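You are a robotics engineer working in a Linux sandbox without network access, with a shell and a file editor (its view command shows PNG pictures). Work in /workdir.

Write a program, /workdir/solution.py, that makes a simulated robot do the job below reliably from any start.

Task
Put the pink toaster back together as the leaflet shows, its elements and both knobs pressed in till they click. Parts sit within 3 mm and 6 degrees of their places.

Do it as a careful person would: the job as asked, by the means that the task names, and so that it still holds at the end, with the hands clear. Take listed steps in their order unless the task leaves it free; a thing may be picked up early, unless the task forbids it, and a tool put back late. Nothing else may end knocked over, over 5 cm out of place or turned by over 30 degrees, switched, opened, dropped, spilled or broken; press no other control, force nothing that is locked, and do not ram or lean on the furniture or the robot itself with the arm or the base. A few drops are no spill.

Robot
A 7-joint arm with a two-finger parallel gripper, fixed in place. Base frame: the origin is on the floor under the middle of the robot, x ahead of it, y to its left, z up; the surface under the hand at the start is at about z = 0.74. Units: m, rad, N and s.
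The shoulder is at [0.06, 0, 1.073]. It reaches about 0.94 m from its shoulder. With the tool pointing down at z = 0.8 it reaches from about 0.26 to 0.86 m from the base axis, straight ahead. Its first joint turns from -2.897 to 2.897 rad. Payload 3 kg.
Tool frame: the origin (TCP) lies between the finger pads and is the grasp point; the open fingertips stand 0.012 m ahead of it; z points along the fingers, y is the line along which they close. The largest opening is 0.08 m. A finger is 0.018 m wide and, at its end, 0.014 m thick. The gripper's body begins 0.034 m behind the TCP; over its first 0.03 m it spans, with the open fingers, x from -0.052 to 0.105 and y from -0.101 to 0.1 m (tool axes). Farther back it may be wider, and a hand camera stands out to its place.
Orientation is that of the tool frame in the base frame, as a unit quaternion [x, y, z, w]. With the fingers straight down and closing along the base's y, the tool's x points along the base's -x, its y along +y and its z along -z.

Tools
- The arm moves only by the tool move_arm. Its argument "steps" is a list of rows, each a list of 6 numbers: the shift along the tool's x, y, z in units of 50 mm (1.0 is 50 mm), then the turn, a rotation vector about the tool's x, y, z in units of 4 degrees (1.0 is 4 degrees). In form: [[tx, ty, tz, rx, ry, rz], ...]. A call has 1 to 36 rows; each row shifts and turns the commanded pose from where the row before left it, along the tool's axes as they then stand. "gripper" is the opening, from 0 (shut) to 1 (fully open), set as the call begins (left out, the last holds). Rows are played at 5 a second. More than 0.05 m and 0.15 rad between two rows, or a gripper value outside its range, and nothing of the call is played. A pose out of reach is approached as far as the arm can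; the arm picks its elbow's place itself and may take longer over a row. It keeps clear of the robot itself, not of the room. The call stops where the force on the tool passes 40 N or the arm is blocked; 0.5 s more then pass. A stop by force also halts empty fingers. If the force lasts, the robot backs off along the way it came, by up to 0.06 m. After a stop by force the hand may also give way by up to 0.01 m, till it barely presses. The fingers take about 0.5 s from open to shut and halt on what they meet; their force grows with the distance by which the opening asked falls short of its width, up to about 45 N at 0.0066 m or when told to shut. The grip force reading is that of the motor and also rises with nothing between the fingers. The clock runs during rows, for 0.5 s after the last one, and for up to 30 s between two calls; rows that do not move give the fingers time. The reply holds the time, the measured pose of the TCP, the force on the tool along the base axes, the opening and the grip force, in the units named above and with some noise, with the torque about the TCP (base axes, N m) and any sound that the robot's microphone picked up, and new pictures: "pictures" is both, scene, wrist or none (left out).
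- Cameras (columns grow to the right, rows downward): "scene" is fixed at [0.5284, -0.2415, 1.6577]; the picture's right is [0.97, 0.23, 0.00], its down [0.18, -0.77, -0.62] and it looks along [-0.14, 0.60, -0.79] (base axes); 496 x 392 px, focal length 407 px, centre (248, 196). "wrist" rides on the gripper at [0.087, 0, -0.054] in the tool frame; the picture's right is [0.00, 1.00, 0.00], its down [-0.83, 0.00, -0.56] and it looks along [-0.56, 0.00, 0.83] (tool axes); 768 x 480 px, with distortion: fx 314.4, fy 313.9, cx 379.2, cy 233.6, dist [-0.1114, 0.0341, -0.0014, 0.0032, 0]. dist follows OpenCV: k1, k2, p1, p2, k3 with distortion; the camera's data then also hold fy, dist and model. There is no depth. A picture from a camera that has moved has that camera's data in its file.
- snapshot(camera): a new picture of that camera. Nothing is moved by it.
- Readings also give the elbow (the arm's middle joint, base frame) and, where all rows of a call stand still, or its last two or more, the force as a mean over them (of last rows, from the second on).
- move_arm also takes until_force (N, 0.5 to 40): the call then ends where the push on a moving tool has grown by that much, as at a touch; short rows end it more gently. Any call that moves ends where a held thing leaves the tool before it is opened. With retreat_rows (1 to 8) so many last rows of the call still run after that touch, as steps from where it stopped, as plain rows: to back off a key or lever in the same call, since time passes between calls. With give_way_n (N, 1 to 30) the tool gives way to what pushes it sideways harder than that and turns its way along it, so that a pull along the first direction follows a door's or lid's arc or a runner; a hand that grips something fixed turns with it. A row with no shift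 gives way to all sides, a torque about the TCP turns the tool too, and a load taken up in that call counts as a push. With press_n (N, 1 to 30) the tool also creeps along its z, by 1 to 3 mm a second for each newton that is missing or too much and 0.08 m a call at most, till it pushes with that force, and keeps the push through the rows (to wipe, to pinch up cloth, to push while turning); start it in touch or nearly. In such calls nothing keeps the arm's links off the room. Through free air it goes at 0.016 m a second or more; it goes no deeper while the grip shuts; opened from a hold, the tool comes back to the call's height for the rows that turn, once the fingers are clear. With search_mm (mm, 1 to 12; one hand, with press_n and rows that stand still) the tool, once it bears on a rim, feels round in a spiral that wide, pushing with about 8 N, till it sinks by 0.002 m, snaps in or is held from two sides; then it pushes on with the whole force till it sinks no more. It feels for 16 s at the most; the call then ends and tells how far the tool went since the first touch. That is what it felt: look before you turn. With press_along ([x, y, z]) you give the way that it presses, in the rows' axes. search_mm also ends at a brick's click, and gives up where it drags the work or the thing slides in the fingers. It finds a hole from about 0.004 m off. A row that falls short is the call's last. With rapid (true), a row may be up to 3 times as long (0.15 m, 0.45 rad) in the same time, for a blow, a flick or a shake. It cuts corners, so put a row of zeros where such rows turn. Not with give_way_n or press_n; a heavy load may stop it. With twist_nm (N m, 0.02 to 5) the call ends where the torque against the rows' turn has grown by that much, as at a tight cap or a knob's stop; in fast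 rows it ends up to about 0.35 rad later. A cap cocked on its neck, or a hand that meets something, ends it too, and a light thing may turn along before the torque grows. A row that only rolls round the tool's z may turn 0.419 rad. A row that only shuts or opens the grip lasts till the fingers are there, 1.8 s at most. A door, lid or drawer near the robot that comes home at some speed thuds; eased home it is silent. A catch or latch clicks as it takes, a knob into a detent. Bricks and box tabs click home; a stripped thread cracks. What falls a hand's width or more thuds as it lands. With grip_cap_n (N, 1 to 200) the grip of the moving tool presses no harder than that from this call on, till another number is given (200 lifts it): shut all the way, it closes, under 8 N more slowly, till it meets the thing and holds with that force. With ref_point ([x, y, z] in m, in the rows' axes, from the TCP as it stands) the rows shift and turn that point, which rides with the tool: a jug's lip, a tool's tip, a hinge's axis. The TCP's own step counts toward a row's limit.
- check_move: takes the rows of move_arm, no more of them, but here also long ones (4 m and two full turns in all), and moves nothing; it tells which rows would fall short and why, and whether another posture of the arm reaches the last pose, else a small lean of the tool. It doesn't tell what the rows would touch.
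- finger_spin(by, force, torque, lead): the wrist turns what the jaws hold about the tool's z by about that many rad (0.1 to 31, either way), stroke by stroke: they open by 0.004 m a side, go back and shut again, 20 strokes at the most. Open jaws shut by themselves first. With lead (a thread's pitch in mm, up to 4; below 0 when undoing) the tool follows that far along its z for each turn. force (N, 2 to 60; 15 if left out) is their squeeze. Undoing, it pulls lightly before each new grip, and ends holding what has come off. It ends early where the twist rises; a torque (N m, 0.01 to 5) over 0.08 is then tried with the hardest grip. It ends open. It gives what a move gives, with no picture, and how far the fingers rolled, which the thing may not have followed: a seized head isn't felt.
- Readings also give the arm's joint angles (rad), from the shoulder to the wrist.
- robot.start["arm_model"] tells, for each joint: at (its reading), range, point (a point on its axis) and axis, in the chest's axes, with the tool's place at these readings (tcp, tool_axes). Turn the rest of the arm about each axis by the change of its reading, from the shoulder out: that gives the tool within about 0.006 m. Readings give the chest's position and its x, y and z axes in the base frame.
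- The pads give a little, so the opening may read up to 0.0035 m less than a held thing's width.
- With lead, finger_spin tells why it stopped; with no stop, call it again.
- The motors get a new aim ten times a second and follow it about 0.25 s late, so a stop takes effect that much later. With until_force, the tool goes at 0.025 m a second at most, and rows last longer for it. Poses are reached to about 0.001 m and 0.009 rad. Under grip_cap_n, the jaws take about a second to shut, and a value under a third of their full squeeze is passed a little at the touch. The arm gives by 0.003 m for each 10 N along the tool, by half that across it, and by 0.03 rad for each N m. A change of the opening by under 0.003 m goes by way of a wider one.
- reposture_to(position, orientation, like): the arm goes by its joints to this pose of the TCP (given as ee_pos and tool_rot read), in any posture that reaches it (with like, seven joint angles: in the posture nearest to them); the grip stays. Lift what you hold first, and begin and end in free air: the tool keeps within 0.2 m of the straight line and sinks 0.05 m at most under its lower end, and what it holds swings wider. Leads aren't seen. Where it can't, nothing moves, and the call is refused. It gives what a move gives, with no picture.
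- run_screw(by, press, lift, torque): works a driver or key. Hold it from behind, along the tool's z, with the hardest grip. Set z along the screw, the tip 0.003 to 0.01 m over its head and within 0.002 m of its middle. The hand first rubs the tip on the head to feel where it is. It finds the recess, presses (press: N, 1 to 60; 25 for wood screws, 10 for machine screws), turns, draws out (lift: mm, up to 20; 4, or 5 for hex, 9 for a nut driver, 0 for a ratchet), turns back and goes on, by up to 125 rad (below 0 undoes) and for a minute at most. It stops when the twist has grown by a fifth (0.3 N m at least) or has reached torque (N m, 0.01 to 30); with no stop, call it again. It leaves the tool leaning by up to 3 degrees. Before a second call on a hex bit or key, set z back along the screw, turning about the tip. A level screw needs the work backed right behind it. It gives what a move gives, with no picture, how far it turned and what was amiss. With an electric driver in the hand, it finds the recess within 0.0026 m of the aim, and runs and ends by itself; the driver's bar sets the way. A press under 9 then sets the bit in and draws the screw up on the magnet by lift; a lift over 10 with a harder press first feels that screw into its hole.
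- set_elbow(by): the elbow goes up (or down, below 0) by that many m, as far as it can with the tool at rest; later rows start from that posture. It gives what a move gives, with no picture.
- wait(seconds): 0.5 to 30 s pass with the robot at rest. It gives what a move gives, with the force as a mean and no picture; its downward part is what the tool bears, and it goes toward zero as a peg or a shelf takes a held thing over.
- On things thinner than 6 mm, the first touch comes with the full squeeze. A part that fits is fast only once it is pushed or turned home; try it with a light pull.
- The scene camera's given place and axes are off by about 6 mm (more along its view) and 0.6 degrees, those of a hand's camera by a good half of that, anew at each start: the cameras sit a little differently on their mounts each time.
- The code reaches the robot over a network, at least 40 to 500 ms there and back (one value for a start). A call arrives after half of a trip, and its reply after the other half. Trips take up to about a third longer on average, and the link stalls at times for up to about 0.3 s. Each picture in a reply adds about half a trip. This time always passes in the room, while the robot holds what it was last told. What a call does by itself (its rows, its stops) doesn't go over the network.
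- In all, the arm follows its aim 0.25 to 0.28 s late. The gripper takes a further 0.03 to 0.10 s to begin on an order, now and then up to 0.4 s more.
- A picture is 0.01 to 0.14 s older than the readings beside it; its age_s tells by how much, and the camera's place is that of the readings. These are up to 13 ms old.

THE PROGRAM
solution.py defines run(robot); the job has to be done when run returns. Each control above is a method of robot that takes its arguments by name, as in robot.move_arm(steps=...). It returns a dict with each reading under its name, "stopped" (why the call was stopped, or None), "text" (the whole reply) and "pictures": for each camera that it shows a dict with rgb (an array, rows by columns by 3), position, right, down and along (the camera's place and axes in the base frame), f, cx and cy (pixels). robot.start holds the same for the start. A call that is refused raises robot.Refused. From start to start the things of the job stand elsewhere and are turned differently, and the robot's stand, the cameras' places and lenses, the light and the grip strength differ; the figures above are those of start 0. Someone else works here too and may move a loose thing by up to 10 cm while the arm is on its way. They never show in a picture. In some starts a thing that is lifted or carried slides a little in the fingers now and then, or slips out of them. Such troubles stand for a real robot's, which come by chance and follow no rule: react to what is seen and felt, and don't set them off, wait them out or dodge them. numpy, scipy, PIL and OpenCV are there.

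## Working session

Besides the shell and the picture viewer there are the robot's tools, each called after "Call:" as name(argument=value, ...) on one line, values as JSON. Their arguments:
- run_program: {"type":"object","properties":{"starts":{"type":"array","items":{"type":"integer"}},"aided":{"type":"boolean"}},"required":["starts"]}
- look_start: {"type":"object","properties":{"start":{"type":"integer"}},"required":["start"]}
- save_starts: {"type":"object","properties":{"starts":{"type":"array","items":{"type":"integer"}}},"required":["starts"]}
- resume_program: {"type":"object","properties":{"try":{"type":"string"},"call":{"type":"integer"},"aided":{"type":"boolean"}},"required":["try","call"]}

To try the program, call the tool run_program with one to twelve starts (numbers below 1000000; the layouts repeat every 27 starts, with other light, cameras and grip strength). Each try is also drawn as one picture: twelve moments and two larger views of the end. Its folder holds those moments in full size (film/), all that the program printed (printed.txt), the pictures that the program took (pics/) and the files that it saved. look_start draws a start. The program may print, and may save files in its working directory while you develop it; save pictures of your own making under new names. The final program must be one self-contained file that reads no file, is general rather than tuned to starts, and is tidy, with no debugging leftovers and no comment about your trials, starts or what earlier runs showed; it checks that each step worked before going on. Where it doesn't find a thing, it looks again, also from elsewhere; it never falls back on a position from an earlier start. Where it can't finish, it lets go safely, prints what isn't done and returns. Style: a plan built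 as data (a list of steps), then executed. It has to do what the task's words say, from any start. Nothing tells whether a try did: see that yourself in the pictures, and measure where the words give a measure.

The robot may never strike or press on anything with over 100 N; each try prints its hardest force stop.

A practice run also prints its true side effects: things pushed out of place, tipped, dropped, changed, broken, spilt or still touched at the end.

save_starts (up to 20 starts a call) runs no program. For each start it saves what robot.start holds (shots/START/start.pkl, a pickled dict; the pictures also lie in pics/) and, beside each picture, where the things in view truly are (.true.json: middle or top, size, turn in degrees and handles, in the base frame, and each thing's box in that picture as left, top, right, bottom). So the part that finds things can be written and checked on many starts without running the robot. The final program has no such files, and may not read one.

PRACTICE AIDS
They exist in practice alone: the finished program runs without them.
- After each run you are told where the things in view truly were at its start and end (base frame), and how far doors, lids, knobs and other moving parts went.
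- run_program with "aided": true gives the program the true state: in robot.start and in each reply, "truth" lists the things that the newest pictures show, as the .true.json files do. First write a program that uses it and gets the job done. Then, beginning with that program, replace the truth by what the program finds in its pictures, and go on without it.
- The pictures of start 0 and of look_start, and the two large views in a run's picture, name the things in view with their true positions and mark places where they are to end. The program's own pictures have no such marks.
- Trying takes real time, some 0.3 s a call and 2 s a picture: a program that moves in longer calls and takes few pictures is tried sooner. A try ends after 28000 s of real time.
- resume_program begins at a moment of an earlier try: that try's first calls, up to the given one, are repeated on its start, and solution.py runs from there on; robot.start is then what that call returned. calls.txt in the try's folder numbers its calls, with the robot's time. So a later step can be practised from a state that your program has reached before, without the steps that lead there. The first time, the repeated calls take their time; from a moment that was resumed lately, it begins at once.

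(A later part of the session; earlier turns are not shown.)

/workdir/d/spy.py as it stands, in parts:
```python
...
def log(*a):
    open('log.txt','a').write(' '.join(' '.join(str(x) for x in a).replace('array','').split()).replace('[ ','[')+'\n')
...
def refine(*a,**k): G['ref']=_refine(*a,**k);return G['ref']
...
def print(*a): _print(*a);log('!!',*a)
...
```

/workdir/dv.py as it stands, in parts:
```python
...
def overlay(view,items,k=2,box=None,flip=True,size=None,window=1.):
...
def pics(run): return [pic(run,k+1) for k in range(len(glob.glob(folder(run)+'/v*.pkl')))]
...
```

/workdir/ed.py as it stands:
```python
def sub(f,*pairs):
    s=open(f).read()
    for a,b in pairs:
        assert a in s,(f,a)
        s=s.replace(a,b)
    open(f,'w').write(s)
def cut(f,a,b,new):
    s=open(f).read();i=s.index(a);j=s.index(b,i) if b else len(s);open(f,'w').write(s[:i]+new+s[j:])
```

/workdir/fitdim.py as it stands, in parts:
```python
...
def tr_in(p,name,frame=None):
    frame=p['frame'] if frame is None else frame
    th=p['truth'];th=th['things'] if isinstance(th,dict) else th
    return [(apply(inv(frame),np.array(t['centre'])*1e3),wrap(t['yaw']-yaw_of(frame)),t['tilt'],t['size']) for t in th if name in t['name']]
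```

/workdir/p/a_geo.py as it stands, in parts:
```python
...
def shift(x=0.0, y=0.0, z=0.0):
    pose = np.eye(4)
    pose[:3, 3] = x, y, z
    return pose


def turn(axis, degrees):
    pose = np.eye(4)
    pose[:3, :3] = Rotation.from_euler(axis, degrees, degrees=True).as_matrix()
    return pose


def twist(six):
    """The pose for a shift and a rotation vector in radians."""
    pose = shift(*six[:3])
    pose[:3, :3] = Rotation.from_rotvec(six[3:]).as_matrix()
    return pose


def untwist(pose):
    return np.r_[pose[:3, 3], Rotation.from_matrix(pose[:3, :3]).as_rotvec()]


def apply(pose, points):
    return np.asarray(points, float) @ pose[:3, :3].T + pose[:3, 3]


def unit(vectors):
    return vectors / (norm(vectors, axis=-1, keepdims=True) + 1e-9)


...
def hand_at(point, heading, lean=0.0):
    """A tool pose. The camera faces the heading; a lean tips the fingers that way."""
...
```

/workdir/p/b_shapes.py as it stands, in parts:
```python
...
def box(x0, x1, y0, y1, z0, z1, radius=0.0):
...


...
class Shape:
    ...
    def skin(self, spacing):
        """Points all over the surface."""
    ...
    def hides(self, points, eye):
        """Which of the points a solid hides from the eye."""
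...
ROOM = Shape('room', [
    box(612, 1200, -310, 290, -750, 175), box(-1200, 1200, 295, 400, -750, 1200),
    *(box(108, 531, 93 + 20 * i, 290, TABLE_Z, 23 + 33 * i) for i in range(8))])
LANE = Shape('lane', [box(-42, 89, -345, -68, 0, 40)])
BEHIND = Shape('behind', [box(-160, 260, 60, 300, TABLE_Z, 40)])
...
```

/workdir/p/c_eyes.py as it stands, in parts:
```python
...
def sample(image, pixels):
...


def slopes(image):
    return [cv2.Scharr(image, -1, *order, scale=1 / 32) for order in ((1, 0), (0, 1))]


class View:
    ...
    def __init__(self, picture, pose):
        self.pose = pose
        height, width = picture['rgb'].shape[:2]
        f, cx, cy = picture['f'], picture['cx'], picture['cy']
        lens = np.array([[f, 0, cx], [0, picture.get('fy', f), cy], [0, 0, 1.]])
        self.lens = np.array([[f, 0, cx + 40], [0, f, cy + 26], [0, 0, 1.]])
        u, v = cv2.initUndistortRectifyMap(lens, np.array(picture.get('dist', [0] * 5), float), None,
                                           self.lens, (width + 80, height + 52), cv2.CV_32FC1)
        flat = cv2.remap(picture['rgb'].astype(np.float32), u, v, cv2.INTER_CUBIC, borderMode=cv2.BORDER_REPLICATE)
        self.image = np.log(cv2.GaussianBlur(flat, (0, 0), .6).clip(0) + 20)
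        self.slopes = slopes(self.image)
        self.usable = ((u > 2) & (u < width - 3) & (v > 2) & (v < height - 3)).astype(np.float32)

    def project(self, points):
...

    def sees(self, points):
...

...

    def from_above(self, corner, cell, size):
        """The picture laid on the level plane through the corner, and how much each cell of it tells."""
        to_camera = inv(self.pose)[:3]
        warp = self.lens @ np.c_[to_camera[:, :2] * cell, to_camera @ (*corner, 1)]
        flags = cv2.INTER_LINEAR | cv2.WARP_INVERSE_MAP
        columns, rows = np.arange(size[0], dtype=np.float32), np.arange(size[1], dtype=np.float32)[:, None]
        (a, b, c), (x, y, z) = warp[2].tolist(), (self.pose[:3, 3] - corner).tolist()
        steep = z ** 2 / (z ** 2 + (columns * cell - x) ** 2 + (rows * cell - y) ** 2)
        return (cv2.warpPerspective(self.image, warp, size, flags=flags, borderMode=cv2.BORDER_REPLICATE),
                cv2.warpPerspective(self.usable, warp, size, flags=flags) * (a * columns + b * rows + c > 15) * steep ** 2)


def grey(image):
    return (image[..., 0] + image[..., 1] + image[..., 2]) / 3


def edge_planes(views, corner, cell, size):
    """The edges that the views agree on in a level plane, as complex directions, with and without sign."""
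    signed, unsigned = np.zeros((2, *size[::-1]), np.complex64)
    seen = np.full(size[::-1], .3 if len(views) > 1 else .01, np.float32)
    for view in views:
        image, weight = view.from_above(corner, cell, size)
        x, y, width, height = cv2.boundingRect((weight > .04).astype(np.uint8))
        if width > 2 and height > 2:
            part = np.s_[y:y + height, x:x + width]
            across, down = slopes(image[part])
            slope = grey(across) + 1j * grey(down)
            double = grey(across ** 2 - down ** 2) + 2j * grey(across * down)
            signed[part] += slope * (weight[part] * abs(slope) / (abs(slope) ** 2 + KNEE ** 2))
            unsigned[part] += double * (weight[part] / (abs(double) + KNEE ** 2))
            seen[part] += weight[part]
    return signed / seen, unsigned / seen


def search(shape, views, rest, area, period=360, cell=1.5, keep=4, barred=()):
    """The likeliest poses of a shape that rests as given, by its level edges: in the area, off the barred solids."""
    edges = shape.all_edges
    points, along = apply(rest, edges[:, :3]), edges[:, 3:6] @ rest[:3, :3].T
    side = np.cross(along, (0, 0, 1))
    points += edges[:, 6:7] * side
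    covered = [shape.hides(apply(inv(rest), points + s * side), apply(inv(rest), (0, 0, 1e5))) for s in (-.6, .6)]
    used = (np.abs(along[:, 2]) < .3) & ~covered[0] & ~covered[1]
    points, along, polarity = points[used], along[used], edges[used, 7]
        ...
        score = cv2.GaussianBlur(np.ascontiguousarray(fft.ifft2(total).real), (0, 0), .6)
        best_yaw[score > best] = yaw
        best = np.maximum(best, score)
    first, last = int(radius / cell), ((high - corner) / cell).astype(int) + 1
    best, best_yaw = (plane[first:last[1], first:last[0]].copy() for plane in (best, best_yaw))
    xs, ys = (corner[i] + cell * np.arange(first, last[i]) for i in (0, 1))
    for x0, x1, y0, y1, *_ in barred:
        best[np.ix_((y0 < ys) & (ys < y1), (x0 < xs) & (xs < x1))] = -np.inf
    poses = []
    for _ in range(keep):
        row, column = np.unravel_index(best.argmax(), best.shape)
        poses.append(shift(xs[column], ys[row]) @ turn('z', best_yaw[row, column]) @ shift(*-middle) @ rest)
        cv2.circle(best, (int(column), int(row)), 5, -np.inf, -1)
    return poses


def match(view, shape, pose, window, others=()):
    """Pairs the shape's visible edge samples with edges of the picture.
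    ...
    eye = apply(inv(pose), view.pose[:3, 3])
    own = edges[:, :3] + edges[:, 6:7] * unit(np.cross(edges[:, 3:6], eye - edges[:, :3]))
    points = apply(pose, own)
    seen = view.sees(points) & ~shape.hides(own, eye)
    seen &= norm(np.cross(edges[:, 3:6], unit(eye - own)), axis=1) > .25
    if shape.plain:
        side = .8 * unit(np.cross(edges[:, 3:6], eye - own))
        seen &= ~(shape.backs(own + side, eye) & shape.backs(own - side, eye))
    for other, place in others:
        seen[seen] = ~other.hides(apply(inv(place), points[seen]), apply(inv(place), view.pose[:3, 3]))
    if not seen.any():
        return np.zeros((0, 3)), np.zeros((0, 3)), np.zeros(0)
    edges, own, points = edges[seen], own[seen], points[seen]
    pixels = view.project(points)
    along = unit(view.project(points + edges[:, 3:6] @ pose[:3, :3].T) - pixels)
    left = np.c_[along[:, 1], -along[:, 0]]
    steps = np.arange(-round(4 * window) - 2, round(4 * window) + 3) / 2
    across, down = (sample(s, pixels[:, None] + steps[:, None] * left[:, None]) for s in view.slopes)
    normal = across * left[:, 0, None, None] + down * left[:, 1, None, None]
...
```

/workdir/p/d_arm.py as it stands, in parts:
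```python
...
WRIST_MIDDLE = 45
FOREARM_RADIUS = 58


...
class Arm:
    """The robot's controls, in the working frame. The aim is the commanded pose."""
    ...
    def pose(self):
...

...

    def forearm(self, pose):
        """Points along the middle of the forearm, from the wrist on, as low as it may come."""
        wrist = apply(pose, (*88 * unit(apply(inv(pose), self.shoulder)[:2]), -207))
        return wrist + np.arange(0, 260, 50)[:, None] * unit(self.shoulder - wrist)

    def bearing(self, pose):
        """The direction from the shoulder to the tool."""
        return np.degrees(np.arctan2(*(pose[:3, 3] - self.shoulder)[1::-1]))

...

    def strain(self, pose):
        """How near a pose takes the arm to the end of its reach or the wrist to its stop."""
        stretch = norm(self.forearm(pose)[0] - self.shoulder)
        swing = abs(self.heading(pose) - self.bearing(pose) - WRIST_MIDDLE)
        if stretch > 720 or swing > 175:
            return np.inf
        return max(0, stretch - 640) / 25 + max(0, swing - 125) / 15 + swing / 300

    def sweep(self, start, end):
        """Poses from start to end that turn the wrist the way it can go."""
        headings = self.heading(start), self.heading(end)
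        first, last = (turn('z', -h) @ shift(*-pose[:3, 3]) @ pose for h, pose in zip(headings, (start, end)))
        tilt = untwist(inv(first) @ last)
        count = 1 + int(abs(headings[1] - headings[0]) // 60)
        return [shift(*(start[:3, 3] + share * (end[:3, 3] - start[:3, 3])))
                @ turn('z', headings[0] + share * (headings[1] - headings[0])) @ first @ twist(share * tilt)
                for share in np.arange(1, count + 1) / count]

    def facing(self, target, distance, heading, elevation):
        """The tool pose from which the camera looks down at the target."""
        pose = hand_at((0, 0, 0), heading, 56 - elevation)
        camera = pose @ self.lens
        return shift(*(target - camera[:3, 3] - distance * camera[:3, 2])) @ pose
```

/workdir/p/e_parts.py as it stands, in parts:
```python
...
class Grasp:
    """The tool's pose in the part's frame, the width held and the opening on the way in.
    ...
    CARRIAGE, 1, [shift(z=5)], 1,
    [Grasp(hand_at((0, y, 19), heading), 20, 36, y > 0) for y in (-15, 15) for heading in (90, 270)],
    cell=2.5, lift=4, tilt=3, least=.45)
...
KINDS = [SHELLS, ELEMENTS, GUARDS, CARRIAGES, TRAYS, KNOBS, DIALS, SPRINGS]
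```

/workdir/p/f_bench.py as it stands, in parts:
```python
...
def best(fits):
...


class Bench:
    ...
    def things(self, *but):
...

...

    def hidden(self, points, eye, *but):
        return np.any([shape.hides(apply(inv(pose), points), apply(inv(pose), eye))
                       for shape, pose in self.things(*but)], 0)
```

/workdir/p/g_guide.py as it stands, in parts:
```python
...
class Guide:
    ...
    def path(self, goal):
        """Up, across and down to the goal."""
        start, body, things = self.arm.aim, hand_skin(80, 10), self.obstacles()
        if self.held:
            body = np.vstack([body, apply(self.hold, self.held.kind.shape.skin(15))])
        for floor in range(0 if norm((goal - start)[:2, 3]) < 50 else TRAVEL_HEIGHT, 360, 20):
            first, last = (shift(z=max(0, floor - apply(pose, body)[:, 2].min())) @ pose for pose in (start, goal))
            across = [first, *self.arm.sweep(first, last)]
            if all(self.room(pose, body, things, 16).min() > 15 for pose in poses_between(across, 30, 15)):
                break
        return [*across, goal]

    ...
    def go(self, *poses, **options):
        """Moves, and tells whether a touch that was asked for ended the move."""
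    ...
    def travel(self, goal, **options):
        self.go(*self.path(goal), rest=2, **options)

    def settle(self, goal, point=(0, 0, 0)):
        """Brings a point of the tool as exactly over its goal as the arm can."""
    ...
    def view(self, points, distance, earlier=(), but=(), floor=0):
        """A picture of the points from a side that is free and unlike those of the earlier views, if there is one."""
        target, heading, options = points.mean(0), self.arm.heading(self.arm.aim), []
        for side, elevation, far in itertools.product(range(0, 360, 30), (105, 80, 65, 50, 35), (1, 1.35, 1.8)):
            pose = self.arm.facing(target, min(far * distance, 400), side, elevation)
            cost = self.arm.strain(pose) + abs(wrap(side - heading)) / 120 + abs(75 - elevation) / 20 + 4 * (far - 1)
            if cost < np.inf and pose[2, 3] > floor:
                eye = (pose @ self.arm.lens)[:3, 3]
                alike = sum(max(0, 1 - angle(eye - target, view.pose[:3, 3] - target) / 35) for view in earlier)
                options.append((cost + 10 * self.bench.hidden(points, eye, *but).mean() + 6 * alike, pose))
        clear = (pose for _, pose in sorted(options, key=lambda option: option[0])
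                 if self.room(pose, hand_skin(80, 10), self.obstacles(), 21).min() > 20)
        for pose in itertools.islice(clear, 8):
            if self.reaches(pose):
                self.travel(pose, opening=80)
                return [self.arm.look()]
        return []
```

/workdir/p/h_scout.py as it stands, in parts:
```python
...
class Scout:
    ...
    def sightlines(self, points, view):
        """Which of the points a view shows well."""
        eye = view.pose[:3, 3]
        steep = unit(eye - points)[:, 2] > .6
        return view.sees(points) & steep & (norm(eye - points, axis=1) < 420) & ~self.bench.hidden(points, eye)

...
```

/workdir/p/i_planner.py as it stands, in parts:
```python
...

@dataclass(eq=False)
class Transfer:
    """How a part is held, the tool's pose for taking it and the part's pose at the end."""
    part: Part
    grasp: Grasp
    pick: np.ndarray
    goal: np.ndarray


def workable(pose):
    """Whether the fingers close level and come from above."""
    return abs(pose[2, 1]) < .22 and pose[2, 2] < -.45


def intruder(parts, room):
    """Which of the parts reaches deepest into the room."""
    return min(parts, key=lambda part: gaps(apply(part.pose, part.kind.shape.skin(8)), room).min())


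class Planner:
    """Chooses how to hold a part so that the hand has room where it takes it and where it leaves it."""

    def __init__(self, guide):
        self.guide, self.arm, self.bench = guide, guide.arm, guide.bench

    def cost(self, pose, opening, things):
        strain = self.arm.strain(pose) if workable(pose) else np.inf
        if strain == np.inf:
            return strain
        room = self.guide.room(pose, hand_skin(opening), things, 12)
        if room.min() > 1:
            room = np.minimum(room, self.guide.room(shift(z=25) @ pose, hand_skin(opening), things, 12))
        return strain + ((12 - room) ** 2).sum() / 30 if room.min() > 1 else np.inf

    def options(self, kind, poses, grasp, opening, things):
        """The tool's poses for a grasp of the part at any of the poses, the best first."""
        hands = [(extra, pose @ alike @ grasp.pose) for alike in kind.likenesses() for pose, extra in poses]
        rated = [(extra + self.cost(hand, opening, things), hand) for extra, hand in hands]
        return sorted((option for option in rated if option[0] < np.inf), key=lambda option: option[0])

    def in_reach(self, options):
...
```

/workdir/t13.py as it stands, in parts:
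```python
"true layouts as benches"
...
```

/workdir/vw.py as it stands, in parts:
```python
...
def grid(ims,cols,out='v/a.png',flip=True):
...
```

```bash
cd /workdir
python3 - <<'E'
from ed import *
sub('p/b_shapes.py',("box(-1200, 1200, 295, 400, -750, 1200),\n","box(-1200, 1200, 295, 400, -750, 1200),\n    box(-1200, -215, -1300, -480, -750, 820),\n"))
sub('p/d_arm.py',("FOREARM_RADIUS = 58\n","UPPER_ARM, LOWER_ARM, FOREARM_RADIUS = 326.6, 392.8, 58\n"))
cut('p/d_arm.py',"    def forearm(self, pose):","    def bearing(",'''    def wrist(self, pose):
        return apply(pose, (*88 * unit(apply(inv(pose), self.shoulder)[:2]), -207))

    def forearm(self, pose):
        """Points along the middle of the forearm, from the wrist on, as low as it may come."""
        wrist = self.wrist(pose)
        return wrist + np.arange(0, 310, 50)[:, None] * unit(self.shoulder - wrist)

    def bend(self, pose):
        """How far the tool is bent down from the line of the forearm, with the elbow up."""
        reach = self.wrist(pose) - self.shoulder
        stretch = norm(reach)
        inner = np.arccos(np.clip((LOWER_ARM ** 2 + stretch ** 2 - UPPER_ARM ** 2) / (2 * LOWER_ARM * stretch), -1, 1))
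        tool = np.arctan2(-pose[2, 2], pose[:2, 2] @ unit(reach[:2]))
        return np.degrees(tool - inner + np.arcsin(reach[2] / stretch)) - 12

    def lift_elbow(self):
        """Brings the elbow back up if it has sunk to one side."""
        elbow = apply(inv(self.frame), np.multiply(self.reply['elbow'], 1e3))
        across = unit(np.cross(self.wrist(self.pose) - self.shoulder, (0, 0, 1)))
        if abs((elbow - self.shoulder) @ across) > 60 and self.bend(self.pose) > 15:
            self.reply = self.robot.set_elbow(by=.3)

    def drawn_in(self, pose):
        """The pose, moved toward the shoulder as far as it takes to bring it within easy reach."""
        reach = self.wrist(pose) - self.shoulder
        excess = norm(reach[:2]) - np.sqrt(max(0, 700 ** 2 - reach[2] ** 2))
        return shift(*-max(0, excess) * unit(reach[:2])) @ pose

''')
cut('p/d_arm.py',"    def strain(self, pose):","    def facing(",'''    def strain(self, pose):
        """How near a pose takes the arm to the end of its reach or the wrist to one of its stops."""
        stretch, bend = norm(self.wrist(pose) - self.shoulder), self.bend(pose)
        swing = abs(self.heading(pose) - self.bearing(pose) - WRIST_MIDDLE)
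        if stretch > 714 or swing > 175 or bend < -20:
            return np.inf
        return max(0, stretch - 640) / 25 + max(0, 20 - bend) / 6 + max(0, swing - 125) / 15 + swing / 300

    def sweep(self, start, end):
        """Poses from start to end that turn the wrist the way it can go."""
        def posture(pose):
            bearing, heading = self.bearing(pose), self.heading(pose)
            tilt = untwist(turn('z', -bearing) @ pose @ inv(hand_at((0, 0, 0), heading - bearing)))[3:]
            return np.r_[bearing, heading - bearing, pose[:3, 3], tilt]

        first, last = posture(start), posture(end)
        return [shift(*p[2:5]) @ turn('z', p[0]) @ twist((0, 0, 0, *p[5:])) @ hand_at((0, 0, 0), p[1])
                for p in np.linspace(first, last, 2 + int(abs(last - first)[:2].max() // 45))[1:]]

''')
sub('p/g_guide.py',("""            across = [first, *self.arm.sweep(first, last)]
""","""            across = [self.arm.drawn_in(pose) for pose in (first, *self.arm.sweep(first, last))]
"""),("""        self.go(*self.path(goal), rest=2, **options)
""","""        self.go(*self.path(goal), rest=2, **options)
        self.arm.lift_elbow()
"""))
sub('p/e_parts.py',("Grasp(hand_at((0, y, 19), heading), 20, 36, y > 0) for y in (-15, 15)","Grasp(hand_at((0, y, 20.5), heading), 20, 36, y > 0) for y in (-17.5, 17.5)"))
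E
cat t18.py | head -30; cat t9.py | head -60; cat fitdim.py | head -40; cat t12.py
```

```text
from t17 import *
for s in ():
    S=set()
    for p in pics(s)[6:]:
        for n in('spring','knob'): S|={(n,*c.round().astype(int).tolist(),t) for c,y,t,z in tr_in(p,n) if c[1]>60}
    print(s%27,S)
def why(f,part,pose=None):
    th=f.guide.obstacles(part)
    for i,g in enumerate(part.kind.grasps):
        for sp in spins(min(12,part.kind.symmetry)):
            H=(part.pose if pose is None else pose)@sp@g.pose
            if workable(H):
                r=f.guide.room(H,hand_skin(g.opening),th,12);print('  g%d'%i,hl(f.arm,H),'st%.1f'%f.arm.strain(H),[(t[0].name,round(x)) for t,x in zip(th,r) if x<3],ik(f.arm.frame@H)[0])
def ed(f):
    g=[p for p in f.bench.loose(GUARDS) if p.pose[2,2]<.5][0];f.bench.parts=[p for p in f.bench.parts if p.kind not in(GUARDS,CARRIAGES,SPRINGS)]+[g];why(f,g);raise StopIteration
if __name__=='__main__':
  for s in (8,12,13,22,26,1):
    print(s)
    try: sim(s,edit=ed)
    except StopIteration: pass
from fitdim import *
def truth(P,name):
    out=[]
    for p in P:
        for t in tr_in(p,name,P[-1]['frame']):
            if all(norm(t[0]-o[0])>8 for o in out): out.append(t)
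    return out
cv2.setNumThreads(1)
for s in map(int,sys.argv[1:]):
    P=pics(s)[:16];V=[view(p,P[-1]['frame'],P[-1]['mount']) for p in P];b=Bench()
    for kind in KINDS:
        t=time.time();sh=kind.shape;T=truth(P,sh.name);txt=''
        for r in b.sightings(kind,V,WHOLE_TABLE,3+2*kind.count):
            n=0
            for Q,q in sorted(r,key=lambda r:-r[1]):
                if not b.has_room(kind,Q): continue
                m=apply(Q,sh.middle);d=min([m-t[0] for t in T],key=norm)
                if q>kind.least+.08 and b.missing(kind): b.parts.append(Part(kind,Q))
                else: n+=1
                if n<2: txt+=' %.2f%s'%(q,d.round().astype(int) if norm(d)<12 else 'X(%d,%d)'%tuple(m[:2]))
            txt+=' /'
            if not b.missing(kind): break
        print(s,sh.name,'%.0fs'%(time.time()-t),txt,flush=True)
"coordinate search of shape dimensions"
from dv import *
def fitdims(make,dims,sets,fr=(3,3,3,2,2,2),steps=(1,.5,.25),fixed=()):
    dims=dict(dims)
    def ev(d,upd=False):
        sh=make(**d);t=0
        for s in sets:
            P,q=refine(sh,s[0],s[1],fr,(1.5,1),s[2] if len(s)>2 else ());t+=q
            if upd: s[1]=P
        return t/len(sets)
    ev(dims,True);best=ev(dims,True);print('start',round(best,3))
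    for st in steps:
        for it in range(3):
            ch=False
            for k in dims:
                if k in fixed: continue
                for sg in (1,-1):
                    d=dict(dims);d[k]=round(d[k]+sg*st,2);q=ev(d)
                    if q>best+.001: dims,best,ch=d,q,True;best=ev(d,True);break
            if not ch: break
    print(round(best,3),dims,[pr(s[1]) for s in sets[:3]]);return dims
def tr_in(p,name,frame=None):
    frame=p['frame'] if frame is None else frame
    th=p['truth'];th=th['things'] if isinstance(th,dict) else th
    return [(apply(inv(frame),np.array(t['centre'])*1e3),wrap(t['yaw']-yaw_of(frame)),t['tilt'],t['size']) for t in th if name in t['name']]
from fitdim import *
import types
def fake(p):
    arm=Arm.__new__(Arm);arm.frame=p['frame'];arm.shoulder=apply(inv(arm.frame),SHOULDER);arm.aim=inv(arm.frame)@p['hand'];arm.reaches=lambda *a:True
    arm.lens=inv(p['hand'])@camera_pose(p)
    b=Bench();K={k.shape.name:k for k in KINDS};b.parts=[Part(K[n],P,f) for n,P,f in p['parts']];g=Guide(arm,b);return arm,b,g,Planner(g)
if __name__=='__main__':
  for s in (29,47):
    P=[p for p in pics(s) if p['step']=='middle element'];arm,b,g,pl=fake(P[0])
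    print([pr(e.pose) for e in b.loose(ELEMENTS)])
    V=[view(p) for p in P[:2]];e=min(b.loose(ELEMENTS),key=lambda p:norm(p.middle));t=time.time();Q,q=b.fit(ELEMENTS,V,e.pose,e);print(pr(Q),q,time.time()-t,[pr(v.pose) for v in V]);e.pose=Q
    th=g.obstacles(e)
    for H in (Q@ELEMENTS.grasps[0].pose,PLAN[5].seat@turn('z',180)@ELEMENTS.grasps[0].pose):
        print([(t[0].name,round(r,1)) for t,r in zip(th,g.room(H,hand_skin(20),th,12)) if r<12],arm.strain(H))
```

```bash
cd /workdir; (timeout 570 python3 t17.py 1 4 8 12 22 23 > o1.txt 2>&1 &) ; timeout 560 python3 t17.py 13 18 20 26 24 17 > o2.txt 2>&1; sleep 5; cat o1.txt o2.txt
```

```text
1 88s PARK knob [ -23 -185   16] h164 l0>[-140 -175   16] h180 l0 | PARK shell [-302    6  127] h180 l20>[  70 -155  127] h180 l20 | PARK spring [-279  101    6] h268 l-30>[-297   43   19] h150 l15 | PARK dial [-126   97    4] h96 l0>[-260   25   16] h180 l0 | PARK guard [523 -20  17] h157 l-45>[ 404 -175   57] h-0 l45 | PARK guard [ 420 -139   82] h90 l-45>[ 410 -158   74] h240 l45
4 23s PARK guard [507 -73  17] h60 l20>[ 105 -175   29] h180 l20 | PARK guard [  35 -175   29] h180 l-45>[  60 -159  107] h270 l45 | PARK guard [  96 -175   82] h180 l45>[  60 -175   74] h180 l-45
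8 31s PARK guard [500 -62  17] h76 l0>[ -15 -155   29] h180 l0 | PARK guard [ -60 -155   29] h180 l-45>[ -48 -161   82] h300 l45 | PARK guard [  -9 -157   82] h210 l45>[ -57 -145   74] h150 l-45 | PARK knob [  75 -174   19] h179 l-25>[ 180 -175   19] h150 l-25
12 31s PARK guard [ 500 -129   17] h80 l0>[ 120 -175   29] h0 l0 | PARK guard [ 100 -175   29] h180 l-45>[ 106 -183   82] h30 l45 | PARK guard [ 102 -144   82] h120 l-45>[ 100 -155   74] h0 l45 | PARK knob [ -35 -173   19] h185 l-25>[-240    5   19] h195 l-25
13 38s PARK guard [505 -17  17] h79 l20>[ 142 -162   29] h210 l20 | PARK guard [ 103 -185   29] h210 l-45>[ 106 -183   82] h30 l45 | PARK guard [ 102 -144   82] h120 l-45>[  83 -165   74] h30 l45 | PARK dial [ -19 -201   19] h169 l-25>[-280    5   19] h270 l-25
18 18s PARK guard [506 -39  17] h121 l-45>[ 106 -183   82] h30 l45 | PARK guard [ 102 -144   82] h120 l-45>[ 100 -175   74] h180 l45
20 31s PARK guard [503 -59  17] h43 l0>[  45 -175   29] h180 l0 | PARK guard [ -25 -175   29] h180 l-45>[  20 -159  107] h270 l45 | PARK guard [  56 -175   82] h180 l45>[ -20 -175   74] h180 l-45
26 52s PARK shell [-302    6  127] h180 l20>[ 110 -155  127] h180 l20 | PARK guard [ 494 -120   17] h76 l0>[-275   25   29] h180 l0 | PARK guard [-255   25   29] h0 l-45>[-324   25  107] h180 l45 | PARK guard [-340  -11   82] h270 l-45>[-260    5   74] h180 l45 | PARK knob [ -36 -201   19] h165 l-25>[-280    5   19] h270 l-25
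24 6s 
17 37s PARK shell [-312    6  127] h180 l0>[-380   25  127] h180 l0
```

```bash
cd /workdir; sleep 30; tail -2 o1.txt | cut -c1-900; grep -h -e 'INSPECT.*spring' -e 'FIT inspect.*spring' runs/01[3-6]*/log.txt | grep FIT | cut -c1-120 | awk '{print $3,$5,$6,$7,$9,$10,$11,$12}' | tr '\n' ';' | cut -c1-2500; grep -n 'PIC.*inspect\|INSPECT' runs/016_start284/log.txt | head -20
```

```text
22 24s PARK guard [ 499 -127   17] h238 l0>[  -5 -175   29] h180 l0 | PARK guard [   0 -175   29] h180 l-45>[  -8 -161   82] h300 l45 | PARK guard [  31 -157   82] h210 l45>[  20 -175   74] h180 l-45
23 25s PARK shell [-302    6  127] h180 l20>[-350    5  127] h180 l20 | PARK knob [  81 -187   19] h176 l-25>[ 180 -175   19] h150 l-25
0.41 [-157 -13 15] t0 true+[-0.4 0.2 0.1];0.41 [-157 -13 15] t0 true+[-0.3 0.3 0.2];0.47 [14 -195 15] t0 true+[-0.2 0.3 0.2];0.00 [286 8 7] t90 true+[-272.2 -203.4 7.8];0.14 [-34 77 -5] t90 true+[-108.9 13.8 7.9];0.50 [14 -195 15] t0 true+[-0. 0.1 0.2];0.29 [326 -61 7] t90 true+[-522.4 -96.4 8.5];0.18 [326 26 7] t90 true+[-522.5 -183.2 8.6];0.15 [325 -19 7] t90 true+[-522.1 -138.3 8.4];0.47 [-197 -156 15] t0 true+[0.3 -0.9 0.6];0.00 [122 98 -5] t90 true+[-251.7 -215. 20.4];0.15 [326 28 7] t90 true+[-455.4 -145.1 8.4];0.15 [326 0 8] t90 true+[-455.2 -117. 8.3];0.28 [325 -61 8] t90 true+[-455.1 -56.2 8.3];0.53 [-130 -116 15] t0 true+[0.8 -0.3 0.7];0.51 [-160 90 3] t0 true+[-0.1 -0.3 0.2];0.52 [-171 46 15] t0 true+[0.5 0.5 0.2];0.39 [-157 -13 15] t0 true+[-0.3 0.3 0.4];0.44 [-30 -182 15] t0 true+[0.5 0.1 0.2];0.51 [-171 46 15] t0 true+[0.4 0.6 0.3];0.57 [-160 90 3] t0 true+[-0.1 -0.2 0.2];0.41 [-157 -14 15] t0 true+[-0.3 0.6 0.3];0.47 [-30 -182 15] t0 true+[0.5 -0.1 -0.;0.25 [413 96 8] t90 true+[-399.1 -290.5 7.9];0.28 [384 94 8] t90 true+[-370. -289. 7.9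];0.33 [432 94 8] t90 true+[-417.9 -288.7 7.9];0.23 [-414 -217 -5] t90 true+[428.1 22.5 20.;0.32 [430 94 7] t90 true+[-415.4 -288.8 8.;0.37 [-142 91 3] t0 true+[-0.8 -0. 0.5];0.37 [-142 91 3] t0 true+[-0.5 -0.2 0.4];0.21 [326 31 8] t90 true+[-523.3 -187.9 8.2];0.36 [384 94 8] t90 true+[-580.8 -251. 8.1];0.15 [327 -17 -5] t90 true+[-524.1 -139.8 20.4];0.55 [-198 -156 15] t0 true+[0.7 -0.9 0.5];0.32 [434 98 -5] t90 true+[-331.8 -77.8 58.4];0.34 [413 98 -5] t90 true+[-310.4 -78. 58.5];0.35 [434 98 -5] t90 true+[-331.8 -77.9 58.4];0.21 [401 98 -5] t90 true+[-298.3 -77.9 58.5];0.33 [429 98 -5] t90 true+[-326.3 -77.8 58.5];0.21 [400 98 -5] t90 true+[-298. -77.8 58.6];0.34 [413 98 -5] t90 true+[-310.6 -78. 58.5];0.35 [431 37 8] t90 true+[-657.7 -198.7 7.3];0.26 [445 94 8] t90 true+[-671.3 -255.5 7.5];0.39 [431 30 7] t90 true+[-657.4 -191.2 7.7];0.66 [-226 -162 15] t0 true+[-0.1 0.2 0.2];0.32 [432 30 7] t90 true+[-329.8 -8.6 46.1];0.25 [432 -34 7] t90 true+[-330.3 55.2 46.;0.37 [435 -62 8] t90 true+[-333.4 83.6 45.5];0.47 [-248 106 3] t0 true+[0.6 -0.2 0.2];0.53 [-162 -78 15] t0 true+[-0.2 -0.4 0.3];0.44 [-248 106 3] t0 true+[0.6 0.1 0.2];0.48 [-248 106 3] t0 true+[0.6 -0.1 0.2];0.44 [-158 -13 15] t0 true+[0.7 -0.5 0.7];0.50 [-29 -182 15] t0 true+[0.7 -0.3 0.7];0.56 [-163 1 15] t0 true+[0.4 1. 0.8];0.54 [-202 -130 15] t0 true+[-0.2 0.7 0.3];0.55 [-52 -177 15] t0 true+[0.5 -0.4 0.3];0.58 [-163 -114 15] t0 true+[-0.2 -
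36:54 PIC 17 inspect
38:57 PIC 18 inspect
40:INSPECT False spring [-283 88 3] y0 t0 true+[-0.4 0.5 -0.3] y-170 t0
42:60 PIC 19 inspect
44:63 PIC 20 inspect
46:INSPECT False spring [-130 -217 -4] y-2 t90 true+[-67.2 60.4 19.3] y-149 t0
48:66 PIC 21 inspect
50:69 PIC 22 inspect
52:INSPECT False spring [-288 87 15] y-0 t0 true+[3.9 0.6 -12.2] y-170 t0
74:102 PIC 32 inspect
76:105 PIC 33 inspect
78:INSPECT False spring [-283 88 3] y0 t0 true+[-0.7 -0.1 -0.2] y-170 t0
80:108 PIC 34 inspect
82:111 PIC 35 inspect
84:INSPECT False spring [420 70 7] y-177 t90 true+[-617.3 -226.7 7.4] y-149 t0
86:114 PIC 36 inspect
88:117 PIC 37 inspect
90:INSPECT True spring [-283 88 3] y-0 t0 true+[-0.6 0.3 -0.3] y-170 t0
95:122 PIC 38 inspect
97:125 PIC 39 inspect
```

```bash
cd /workdir; cat > t20.py <<'E'
"dataset of inspections of round parts: (name, views, pose, true?)"
from t12 import *
import re
def dataset(runs='01[3-9]'):
    out=[]
    for d in sorted(glob.glob(f'runs/{runs}*')):
        if not os.path.exists(d+'/log.txt'): continue
        ks=[]
        for l in open(d+'/log.txt'):
            m=re.match(r'\d+ PIC (\d+) (\w+)',l)
            if m: ks=(ks+[int(m[1])]) if m[2]=='inspect' else []
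            m=re.match(r'INSPECT (\w+) (spring|knob|dial) \[(.*?)\] y(\S+) t(\d+) true\+\[(.*?)\]',l)
            if l.startswith('INSPECT'):
                if m and ks: out.append((d[5:],ks[-2:],m[2],np.array(m[3].split(),float),float(m[4]),int(m[5]),np.array(m[6].split(),float)))
                ks=[]
    return out
K={k.shape.name:k for k in KINDS}
def load(e):
    run,ks,name,mid,y,t,err=e;k=K[name];V=[view(pic(run,i)) for i in ks]
    P=shift(*mid)@turn('z',y)@turn('y',90*(t>45))@shift(*-k.shape.middle)
    P,q=refine(k.shape,V,P,(2,2,.5,.5,.5,3),(2,1.5,1,1));return k,V,P,q,norm(err)<3
if __name__=='__main__':
    D=[e for e in dataset() if e[2]=='spring'];print(len(D))
    seen=set();T=[];F=[]
    for e in D:
        key=(e[0],*(e[3]//15).astype(int))
        if key in seen: continue
        seen.add(key);k,V,P,q,ok=load(e)
        for v in V[:1+ok]:
            im=overlay(v,[(k.shape,P)][:1],k=2,size=(66,74),window=1.) if 0 else None
            c=v.project(apply(P,k.shape.middle)).astype(int);I=np.pad(rgb(v),((60,60),(60,60),(0,0)));im=cv2.resize(I[c[1]+22:c[1]+98,c[0]+28:c[0]+92][::-1,::-1],None,fx=2,fy=2,interpolation=cv2.INTER_CUBIC).copy()
            cv2.putText(im,'%.2f'%q,(2,14),0,.5,(0,255,0) if ok else (0,255,255),1);(T if ok else F).append(im)
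    print(len(T),len(F));grid(T[:48]+F[:24],12,flip=False)
E
python3 t20.py
```

```text
106
56 40
```

View /workdir/v/a.png

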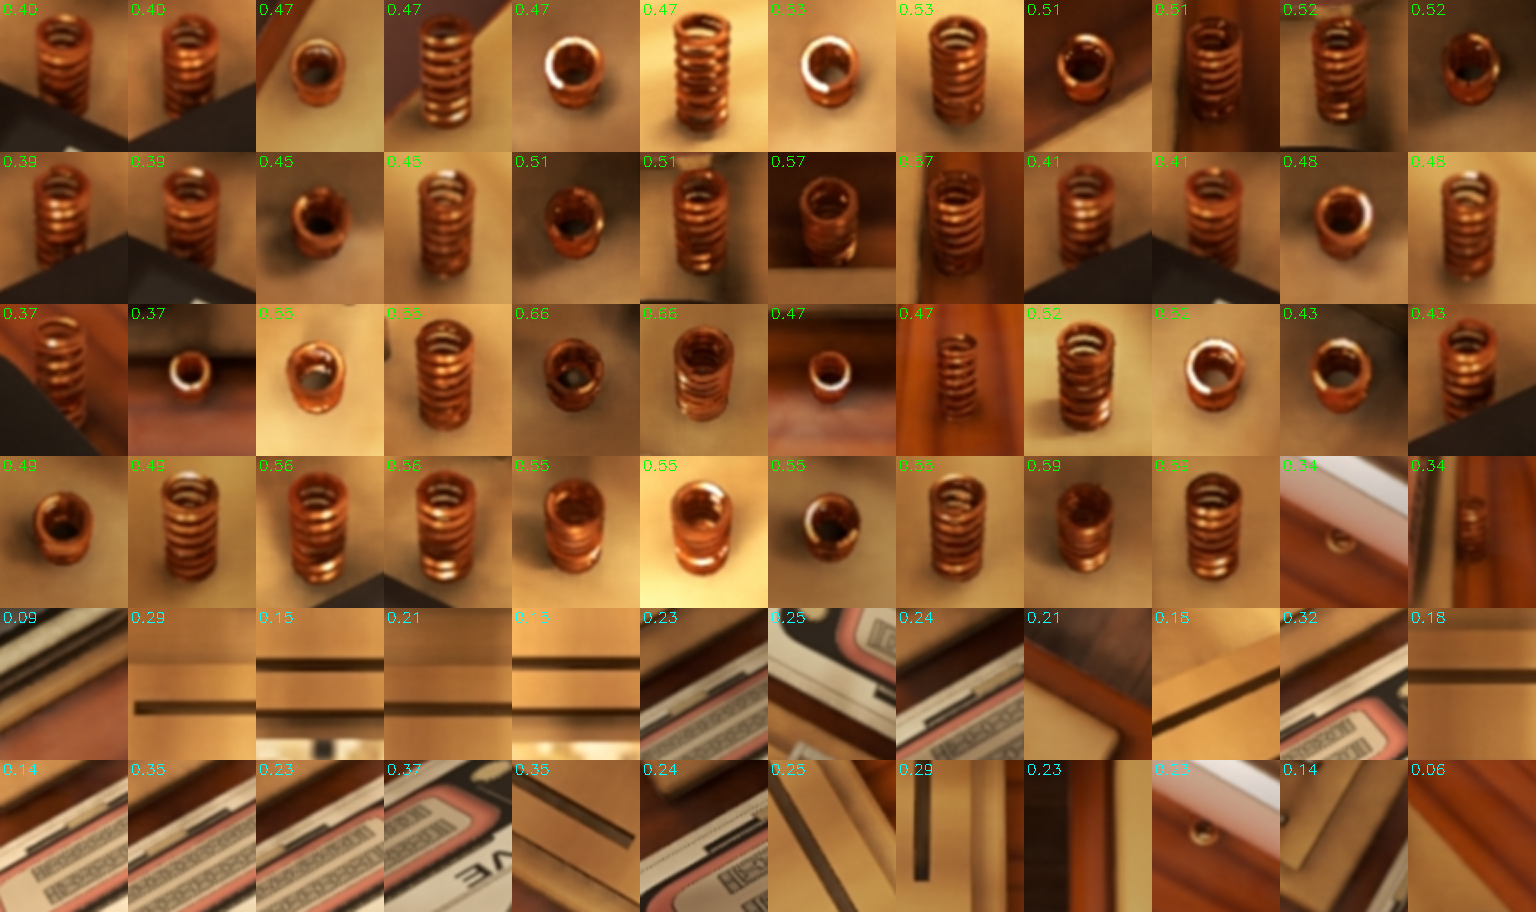

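```bash
cd /workdir; cat > t21.py <<'E'
from t20 import *
def feats(k,V,P):
    out=[]
    pts=k.shape.middle+(k.shape.skin(3)-k.shape.middle)*.75
    for v in V:
        W=apply(P,pts);ok=v.sees(W)
        if ok.mean()<.5: continue
        uv=v.project(W[ok])[None];c=sample(v.image,uv)[0];a,d=(grey(sample(s,uv)[0]) for s in v.slopes)
        ev=np.linalg.eigvalsh(np.cov(np.array([a,d])))**.5
        out.append([np.median(c[:,0]-c[:,1]),np.median(c[:,1]-c[:,2]),np.median(c[:,1]),ev[0],ev[1]])
    return np.array(out)
seen=set();R={}
for e in dataset():
    key=(e[0],*(e[3]//15).astype(int))
    if key in seen: continue
    seen.add(key);k,V,P,q,ok=load(e);f=feats(k,V,P)
    if len(f): R.setdefault((e[2],bool(ok)),[]).append([q,*f.mean(0),f[:,3].min()])
np.set_printoptions(precision=3)
for k,v in R.items():
    v=np.array(v);print(k,len(v));print(np.percentile(v,[0,10,50,90,100],axis=0))
print(np.array([r for r in R['spring',False] if r[4]>.015]))
E
python3 t21.py
```

```text
('dial', True) 5
[[0.384 0.043 0.131 5.282 0.009 0.012 0.002]
 [0.394 0.044 0.138 5.295 0.009 0.012 0.002]
 [0.428 0.093 0.196 5.331 0.01  0.017 0.003]
 [0.444 0.107 0.273 5.496 0.013 0.02  0.011]
 [0.451 0.107 0.283 5.534 0.014 0.022 0.012]]
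('spring', True) 28
[[0.295 0.565 0.455 3.92  0.057 0.09  0.045]
 [0.38  0.65  0.558 4.    0.063 0.115 0.056]
 [0.496 0.706 0.623 4.157 0.088 0.136 0.071]
 [0.572 0.745 0.676 4.339 0.119 0.167 0.085]
 [0.664 0.763 0.709 4.387 0.124 0.187 0.1  ]]
('spring', False) 40
[[0.05  0.15  0.22  3.792 0.005 0.032 0.003]
 [0.103 0.163 0.244 4.051 0.006 0.056 0.004]
 [0.186 0.386 0.55  4.719 0.009 0.086 0.008]
 [0.293 0.68  0.636 5.064 0.032 0.144 0.019]
 [0.37  0.699 0.704 5.254 0.064 0.178 0.063]]
('knob', True) 4
[[0.58  1.021 0.16  3.873 0.02  0.029 0.011]
 [0.582 1.066 0.162 3.919 0.022 0.033 0.014]
 [0.611 1.17  0.166 4.12  0.028 0.047 0.024]
 [0.685 1.241 0.181 4.232 0.038 0.062 0.033]
 [0.705 1.271 0.188 4.241 0.042 0.065 0.034]]
[[0.234 0.171 0.287 4.719 0.033 0.151 0.019]
 [0.243 0.165 0.255 4.794 0.032 0.144 0.023]
 [0.142 0.161 0.237 5.119 0.021 0.169 0.017]
 [0.346 0.164 0.231 5.228 0.022 0.143 0.013]
 [0.226 0.163 0.232 5.189 0.027 0.119 0.022]
 [0.37  0.304 0.244 4.934 0.024 0.055 0.019]
 [0.345 0.402 0.528 4.757 0.021 0.112 0.009]
 [0.236 0.161 0.252 4.768 0.027 0.178 0.026]
 [0.229 0.627 0.562 4.242 0.064 0.107 0.063]
 [0.145 0.365 0.517 4.77  0.024 0.066 0.005]
 [0.169 0.306 0.295 4.53  0.051 0.1   0.012]
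 [0.125 0.46  0.377 4.333 0.034 0.111 0.012]
 [0.123 0.601 0.516 4.039 0.025 0.061 0.006]
 [0.175 0.271 0.373 4.852 0.02  0.083 0.004]]
```

```bash
cd /workdir; python3 - <<'E'
from ed import *
sub('p/c_eyes.py',("""        self.usable = ((u > 2)""","""        self.grain = np.sqrt(cv2.cornerMinEigenVal(grey(self.image), 7).clip(0))
        self.usable = ((u > 2)"""),
("""    def from_above(self, corner, cell, size):
        \"\"\"The picture laid on the level plane through the corner, and how much each cell of it tells.\"\"\"
""","""    def from_above(self, image, corner, cell, size):
        \"\"\"An image of this view laid on the level plane through the corner, and how much each cell of it tells.\"\"\"
"""),("cv2.warpPerspective(self.image, warp","cv2.warpPerspective(image, warp"),
("view.from_above(corner, cell, size)","view.from_above(view.image, corner, cell, size)"),
("""def grey(image):
    return (image[..., 0] + image[..., 1] + image[..., 2]) / 3


""",""),
("""def slopes(image):""","""def grey(image):
    return (image[..., 0] + image[..., 1] + image[..., 2]) / 3


def slopes(image):"""),
("""def search(shape, views""","""@dataclass
class Finish:
    \"\"\"How a surface looks: log red over green, log green over blue, and the least grain.\"\"\"
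    red: float
    yellow: float
    grain: float = 1e-6

    def likeness(self, colour, grain):
        off = np.hypot(colour[..., 0] - colour[..., 1] - self.red, colour[..., 1] - colour[..., 2] - self.yellow)
        return (2.2 - off / .2).clip(0, 1) * (grain / self.grain).clip(0, 1) ** 2

    def share(self, views, points, others):
        \"\"\"How many of the points look like it, where the views show them.\"\"\"
        votes = []
        for view in views:
            seen = view.sees(points) & ~hidden(points, view.pose[:3, 3], others)
            if seen.any():
                pixels = view.project(points[seen])[None]
                votes.extend(self.likeness(sample(view.image, pixels), sample(view.grain, pixels))[0])
        return np.mean(votes) if votes else 0.0

    def spots(self, views, area, width, keep):
        \"\"\"Where in the area there are patches of it that are about so wide.\"\"\"
        corner, cell = np.array((*area[0::2], 5)), 2
        size = tuple(int(n) + 1 for n in (area[1::2] - corner[:2]) / cell)
        planes = [view.from_above(self.likeness(view.image, view.grain), corner, cell, size) for view in views]
        votes = sum(image * weight for image, weight in planes) / (.3 + sum(weight for _, weight in planes))
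        votes = cv2.GaussianBlur(votes, (0, 0), width / cell / 3) - cv2.GaussianBlur(votes, (0, 0), width / cell)
        return [corner[:2] + cell * np.array(peak[::-1]) for peak in peaks(votes, keep, width // cell)]


def peaks(scores, keep, apart):
    scores = scores.copy()
    for _ in range(keep):
        row, column = np.unravel_index(scores.argmax(), scores.shape)
        yield row, column
        cv2.circle(scores, (int(column), int(row)), int(apart), -np.inf, -1)


def search(shape, views"""),
("""    poses = []
    for _ in range(keep):
        row, column = np.unravel_index(best.argmax(), best.shape)
        poses.append(shift(xs[column], ys[row]) @ turn('z', best_yaw[row, column]) @ shift(*-middle) @ rest)
        cv2.circle(best, (int(column), int(row)), 5, -np.inf, -1)
    return poses
""","""    return [shift(xs[column], ys[row]) @ turn('z', best_yaw[row, column]) @ shift(*-middle) @ rest
            for row, column in peaks(best, keep, 5)]
"""),
("""    for other, place in others:
        seen[seen] = ~other.hides(apply(inv(place), points[seen]), apply(inv(place), view.pose[:3, 3]))
""","""    seen[seen] = ~hidden(points[seen], view.pose[:3, 3], others)
"""))
open('p/b_shapes.py','a').write('''

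def hidden(points, eye, things):
    """Which of the points the things hide from the eye."""
    covered = np.zeros(len(points), bool)
    for shape, pose in things:
        covered |= shape.hides(apply(inv(pose), points), apply(inv(pose), eye))
    return covered
''')
cut('p/f_bench.py',"\n    def hidden(",None,"")
sub('p/g_guide.py',("self.bench.hidden(points, eye, *but)","hidden(points, eye, self.bench.things(*but))"))
sub('p/h_scout.py',("self.bench.hidden(points, eye)","hidden(points, eye, self.bench.things())"))
E
cat > t22.py <<'E'
from t12 import *
ims=[]
for s,k in ((284,9),(55,12),(87,10),(270,11)):
  P=pics(s)[:18];V=[view(p,P[-1]['frame'],P[-1]['mount']) for p in P]
  for F,w,n in ((Finish(.68,.6,.12),15,'spring'),(Finish(1.15,.17),26,'knob'),(Finish(.08,.2),33,'dial')):
    corner=np.array((-520,-215,5));size=(560,228)
    planes=[v.from_above(F.likeness(v.image,v.grain),corner,2,size) for v in V]
    votes=sum(i*w for i,w in planes)/(.3+sum(w for _,w in planes));im=np.dstack([(votes.clip(0,1)*255).astype(np.uint8)]*3).copy()
    for p in P:
        for c,*_ in tr_in(p,n,P[-1]['frame']): cv2.circle(im,tuple(((c[:2]-corner[:2])/2).astype(int).tolist()),14,(0,255,0),1)
    ims.append(im[::-1])
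  if s==284:
    v=V[16];c=v.project(np.array([-283,88,3.])).astype(int);print(v.grain[c[1]-3:c[1]+4,c[0]-3:c[0]+4].mean())
grid(ims,3,flip=False)
E
python3 t22.py
```

```text
0.09170741
```

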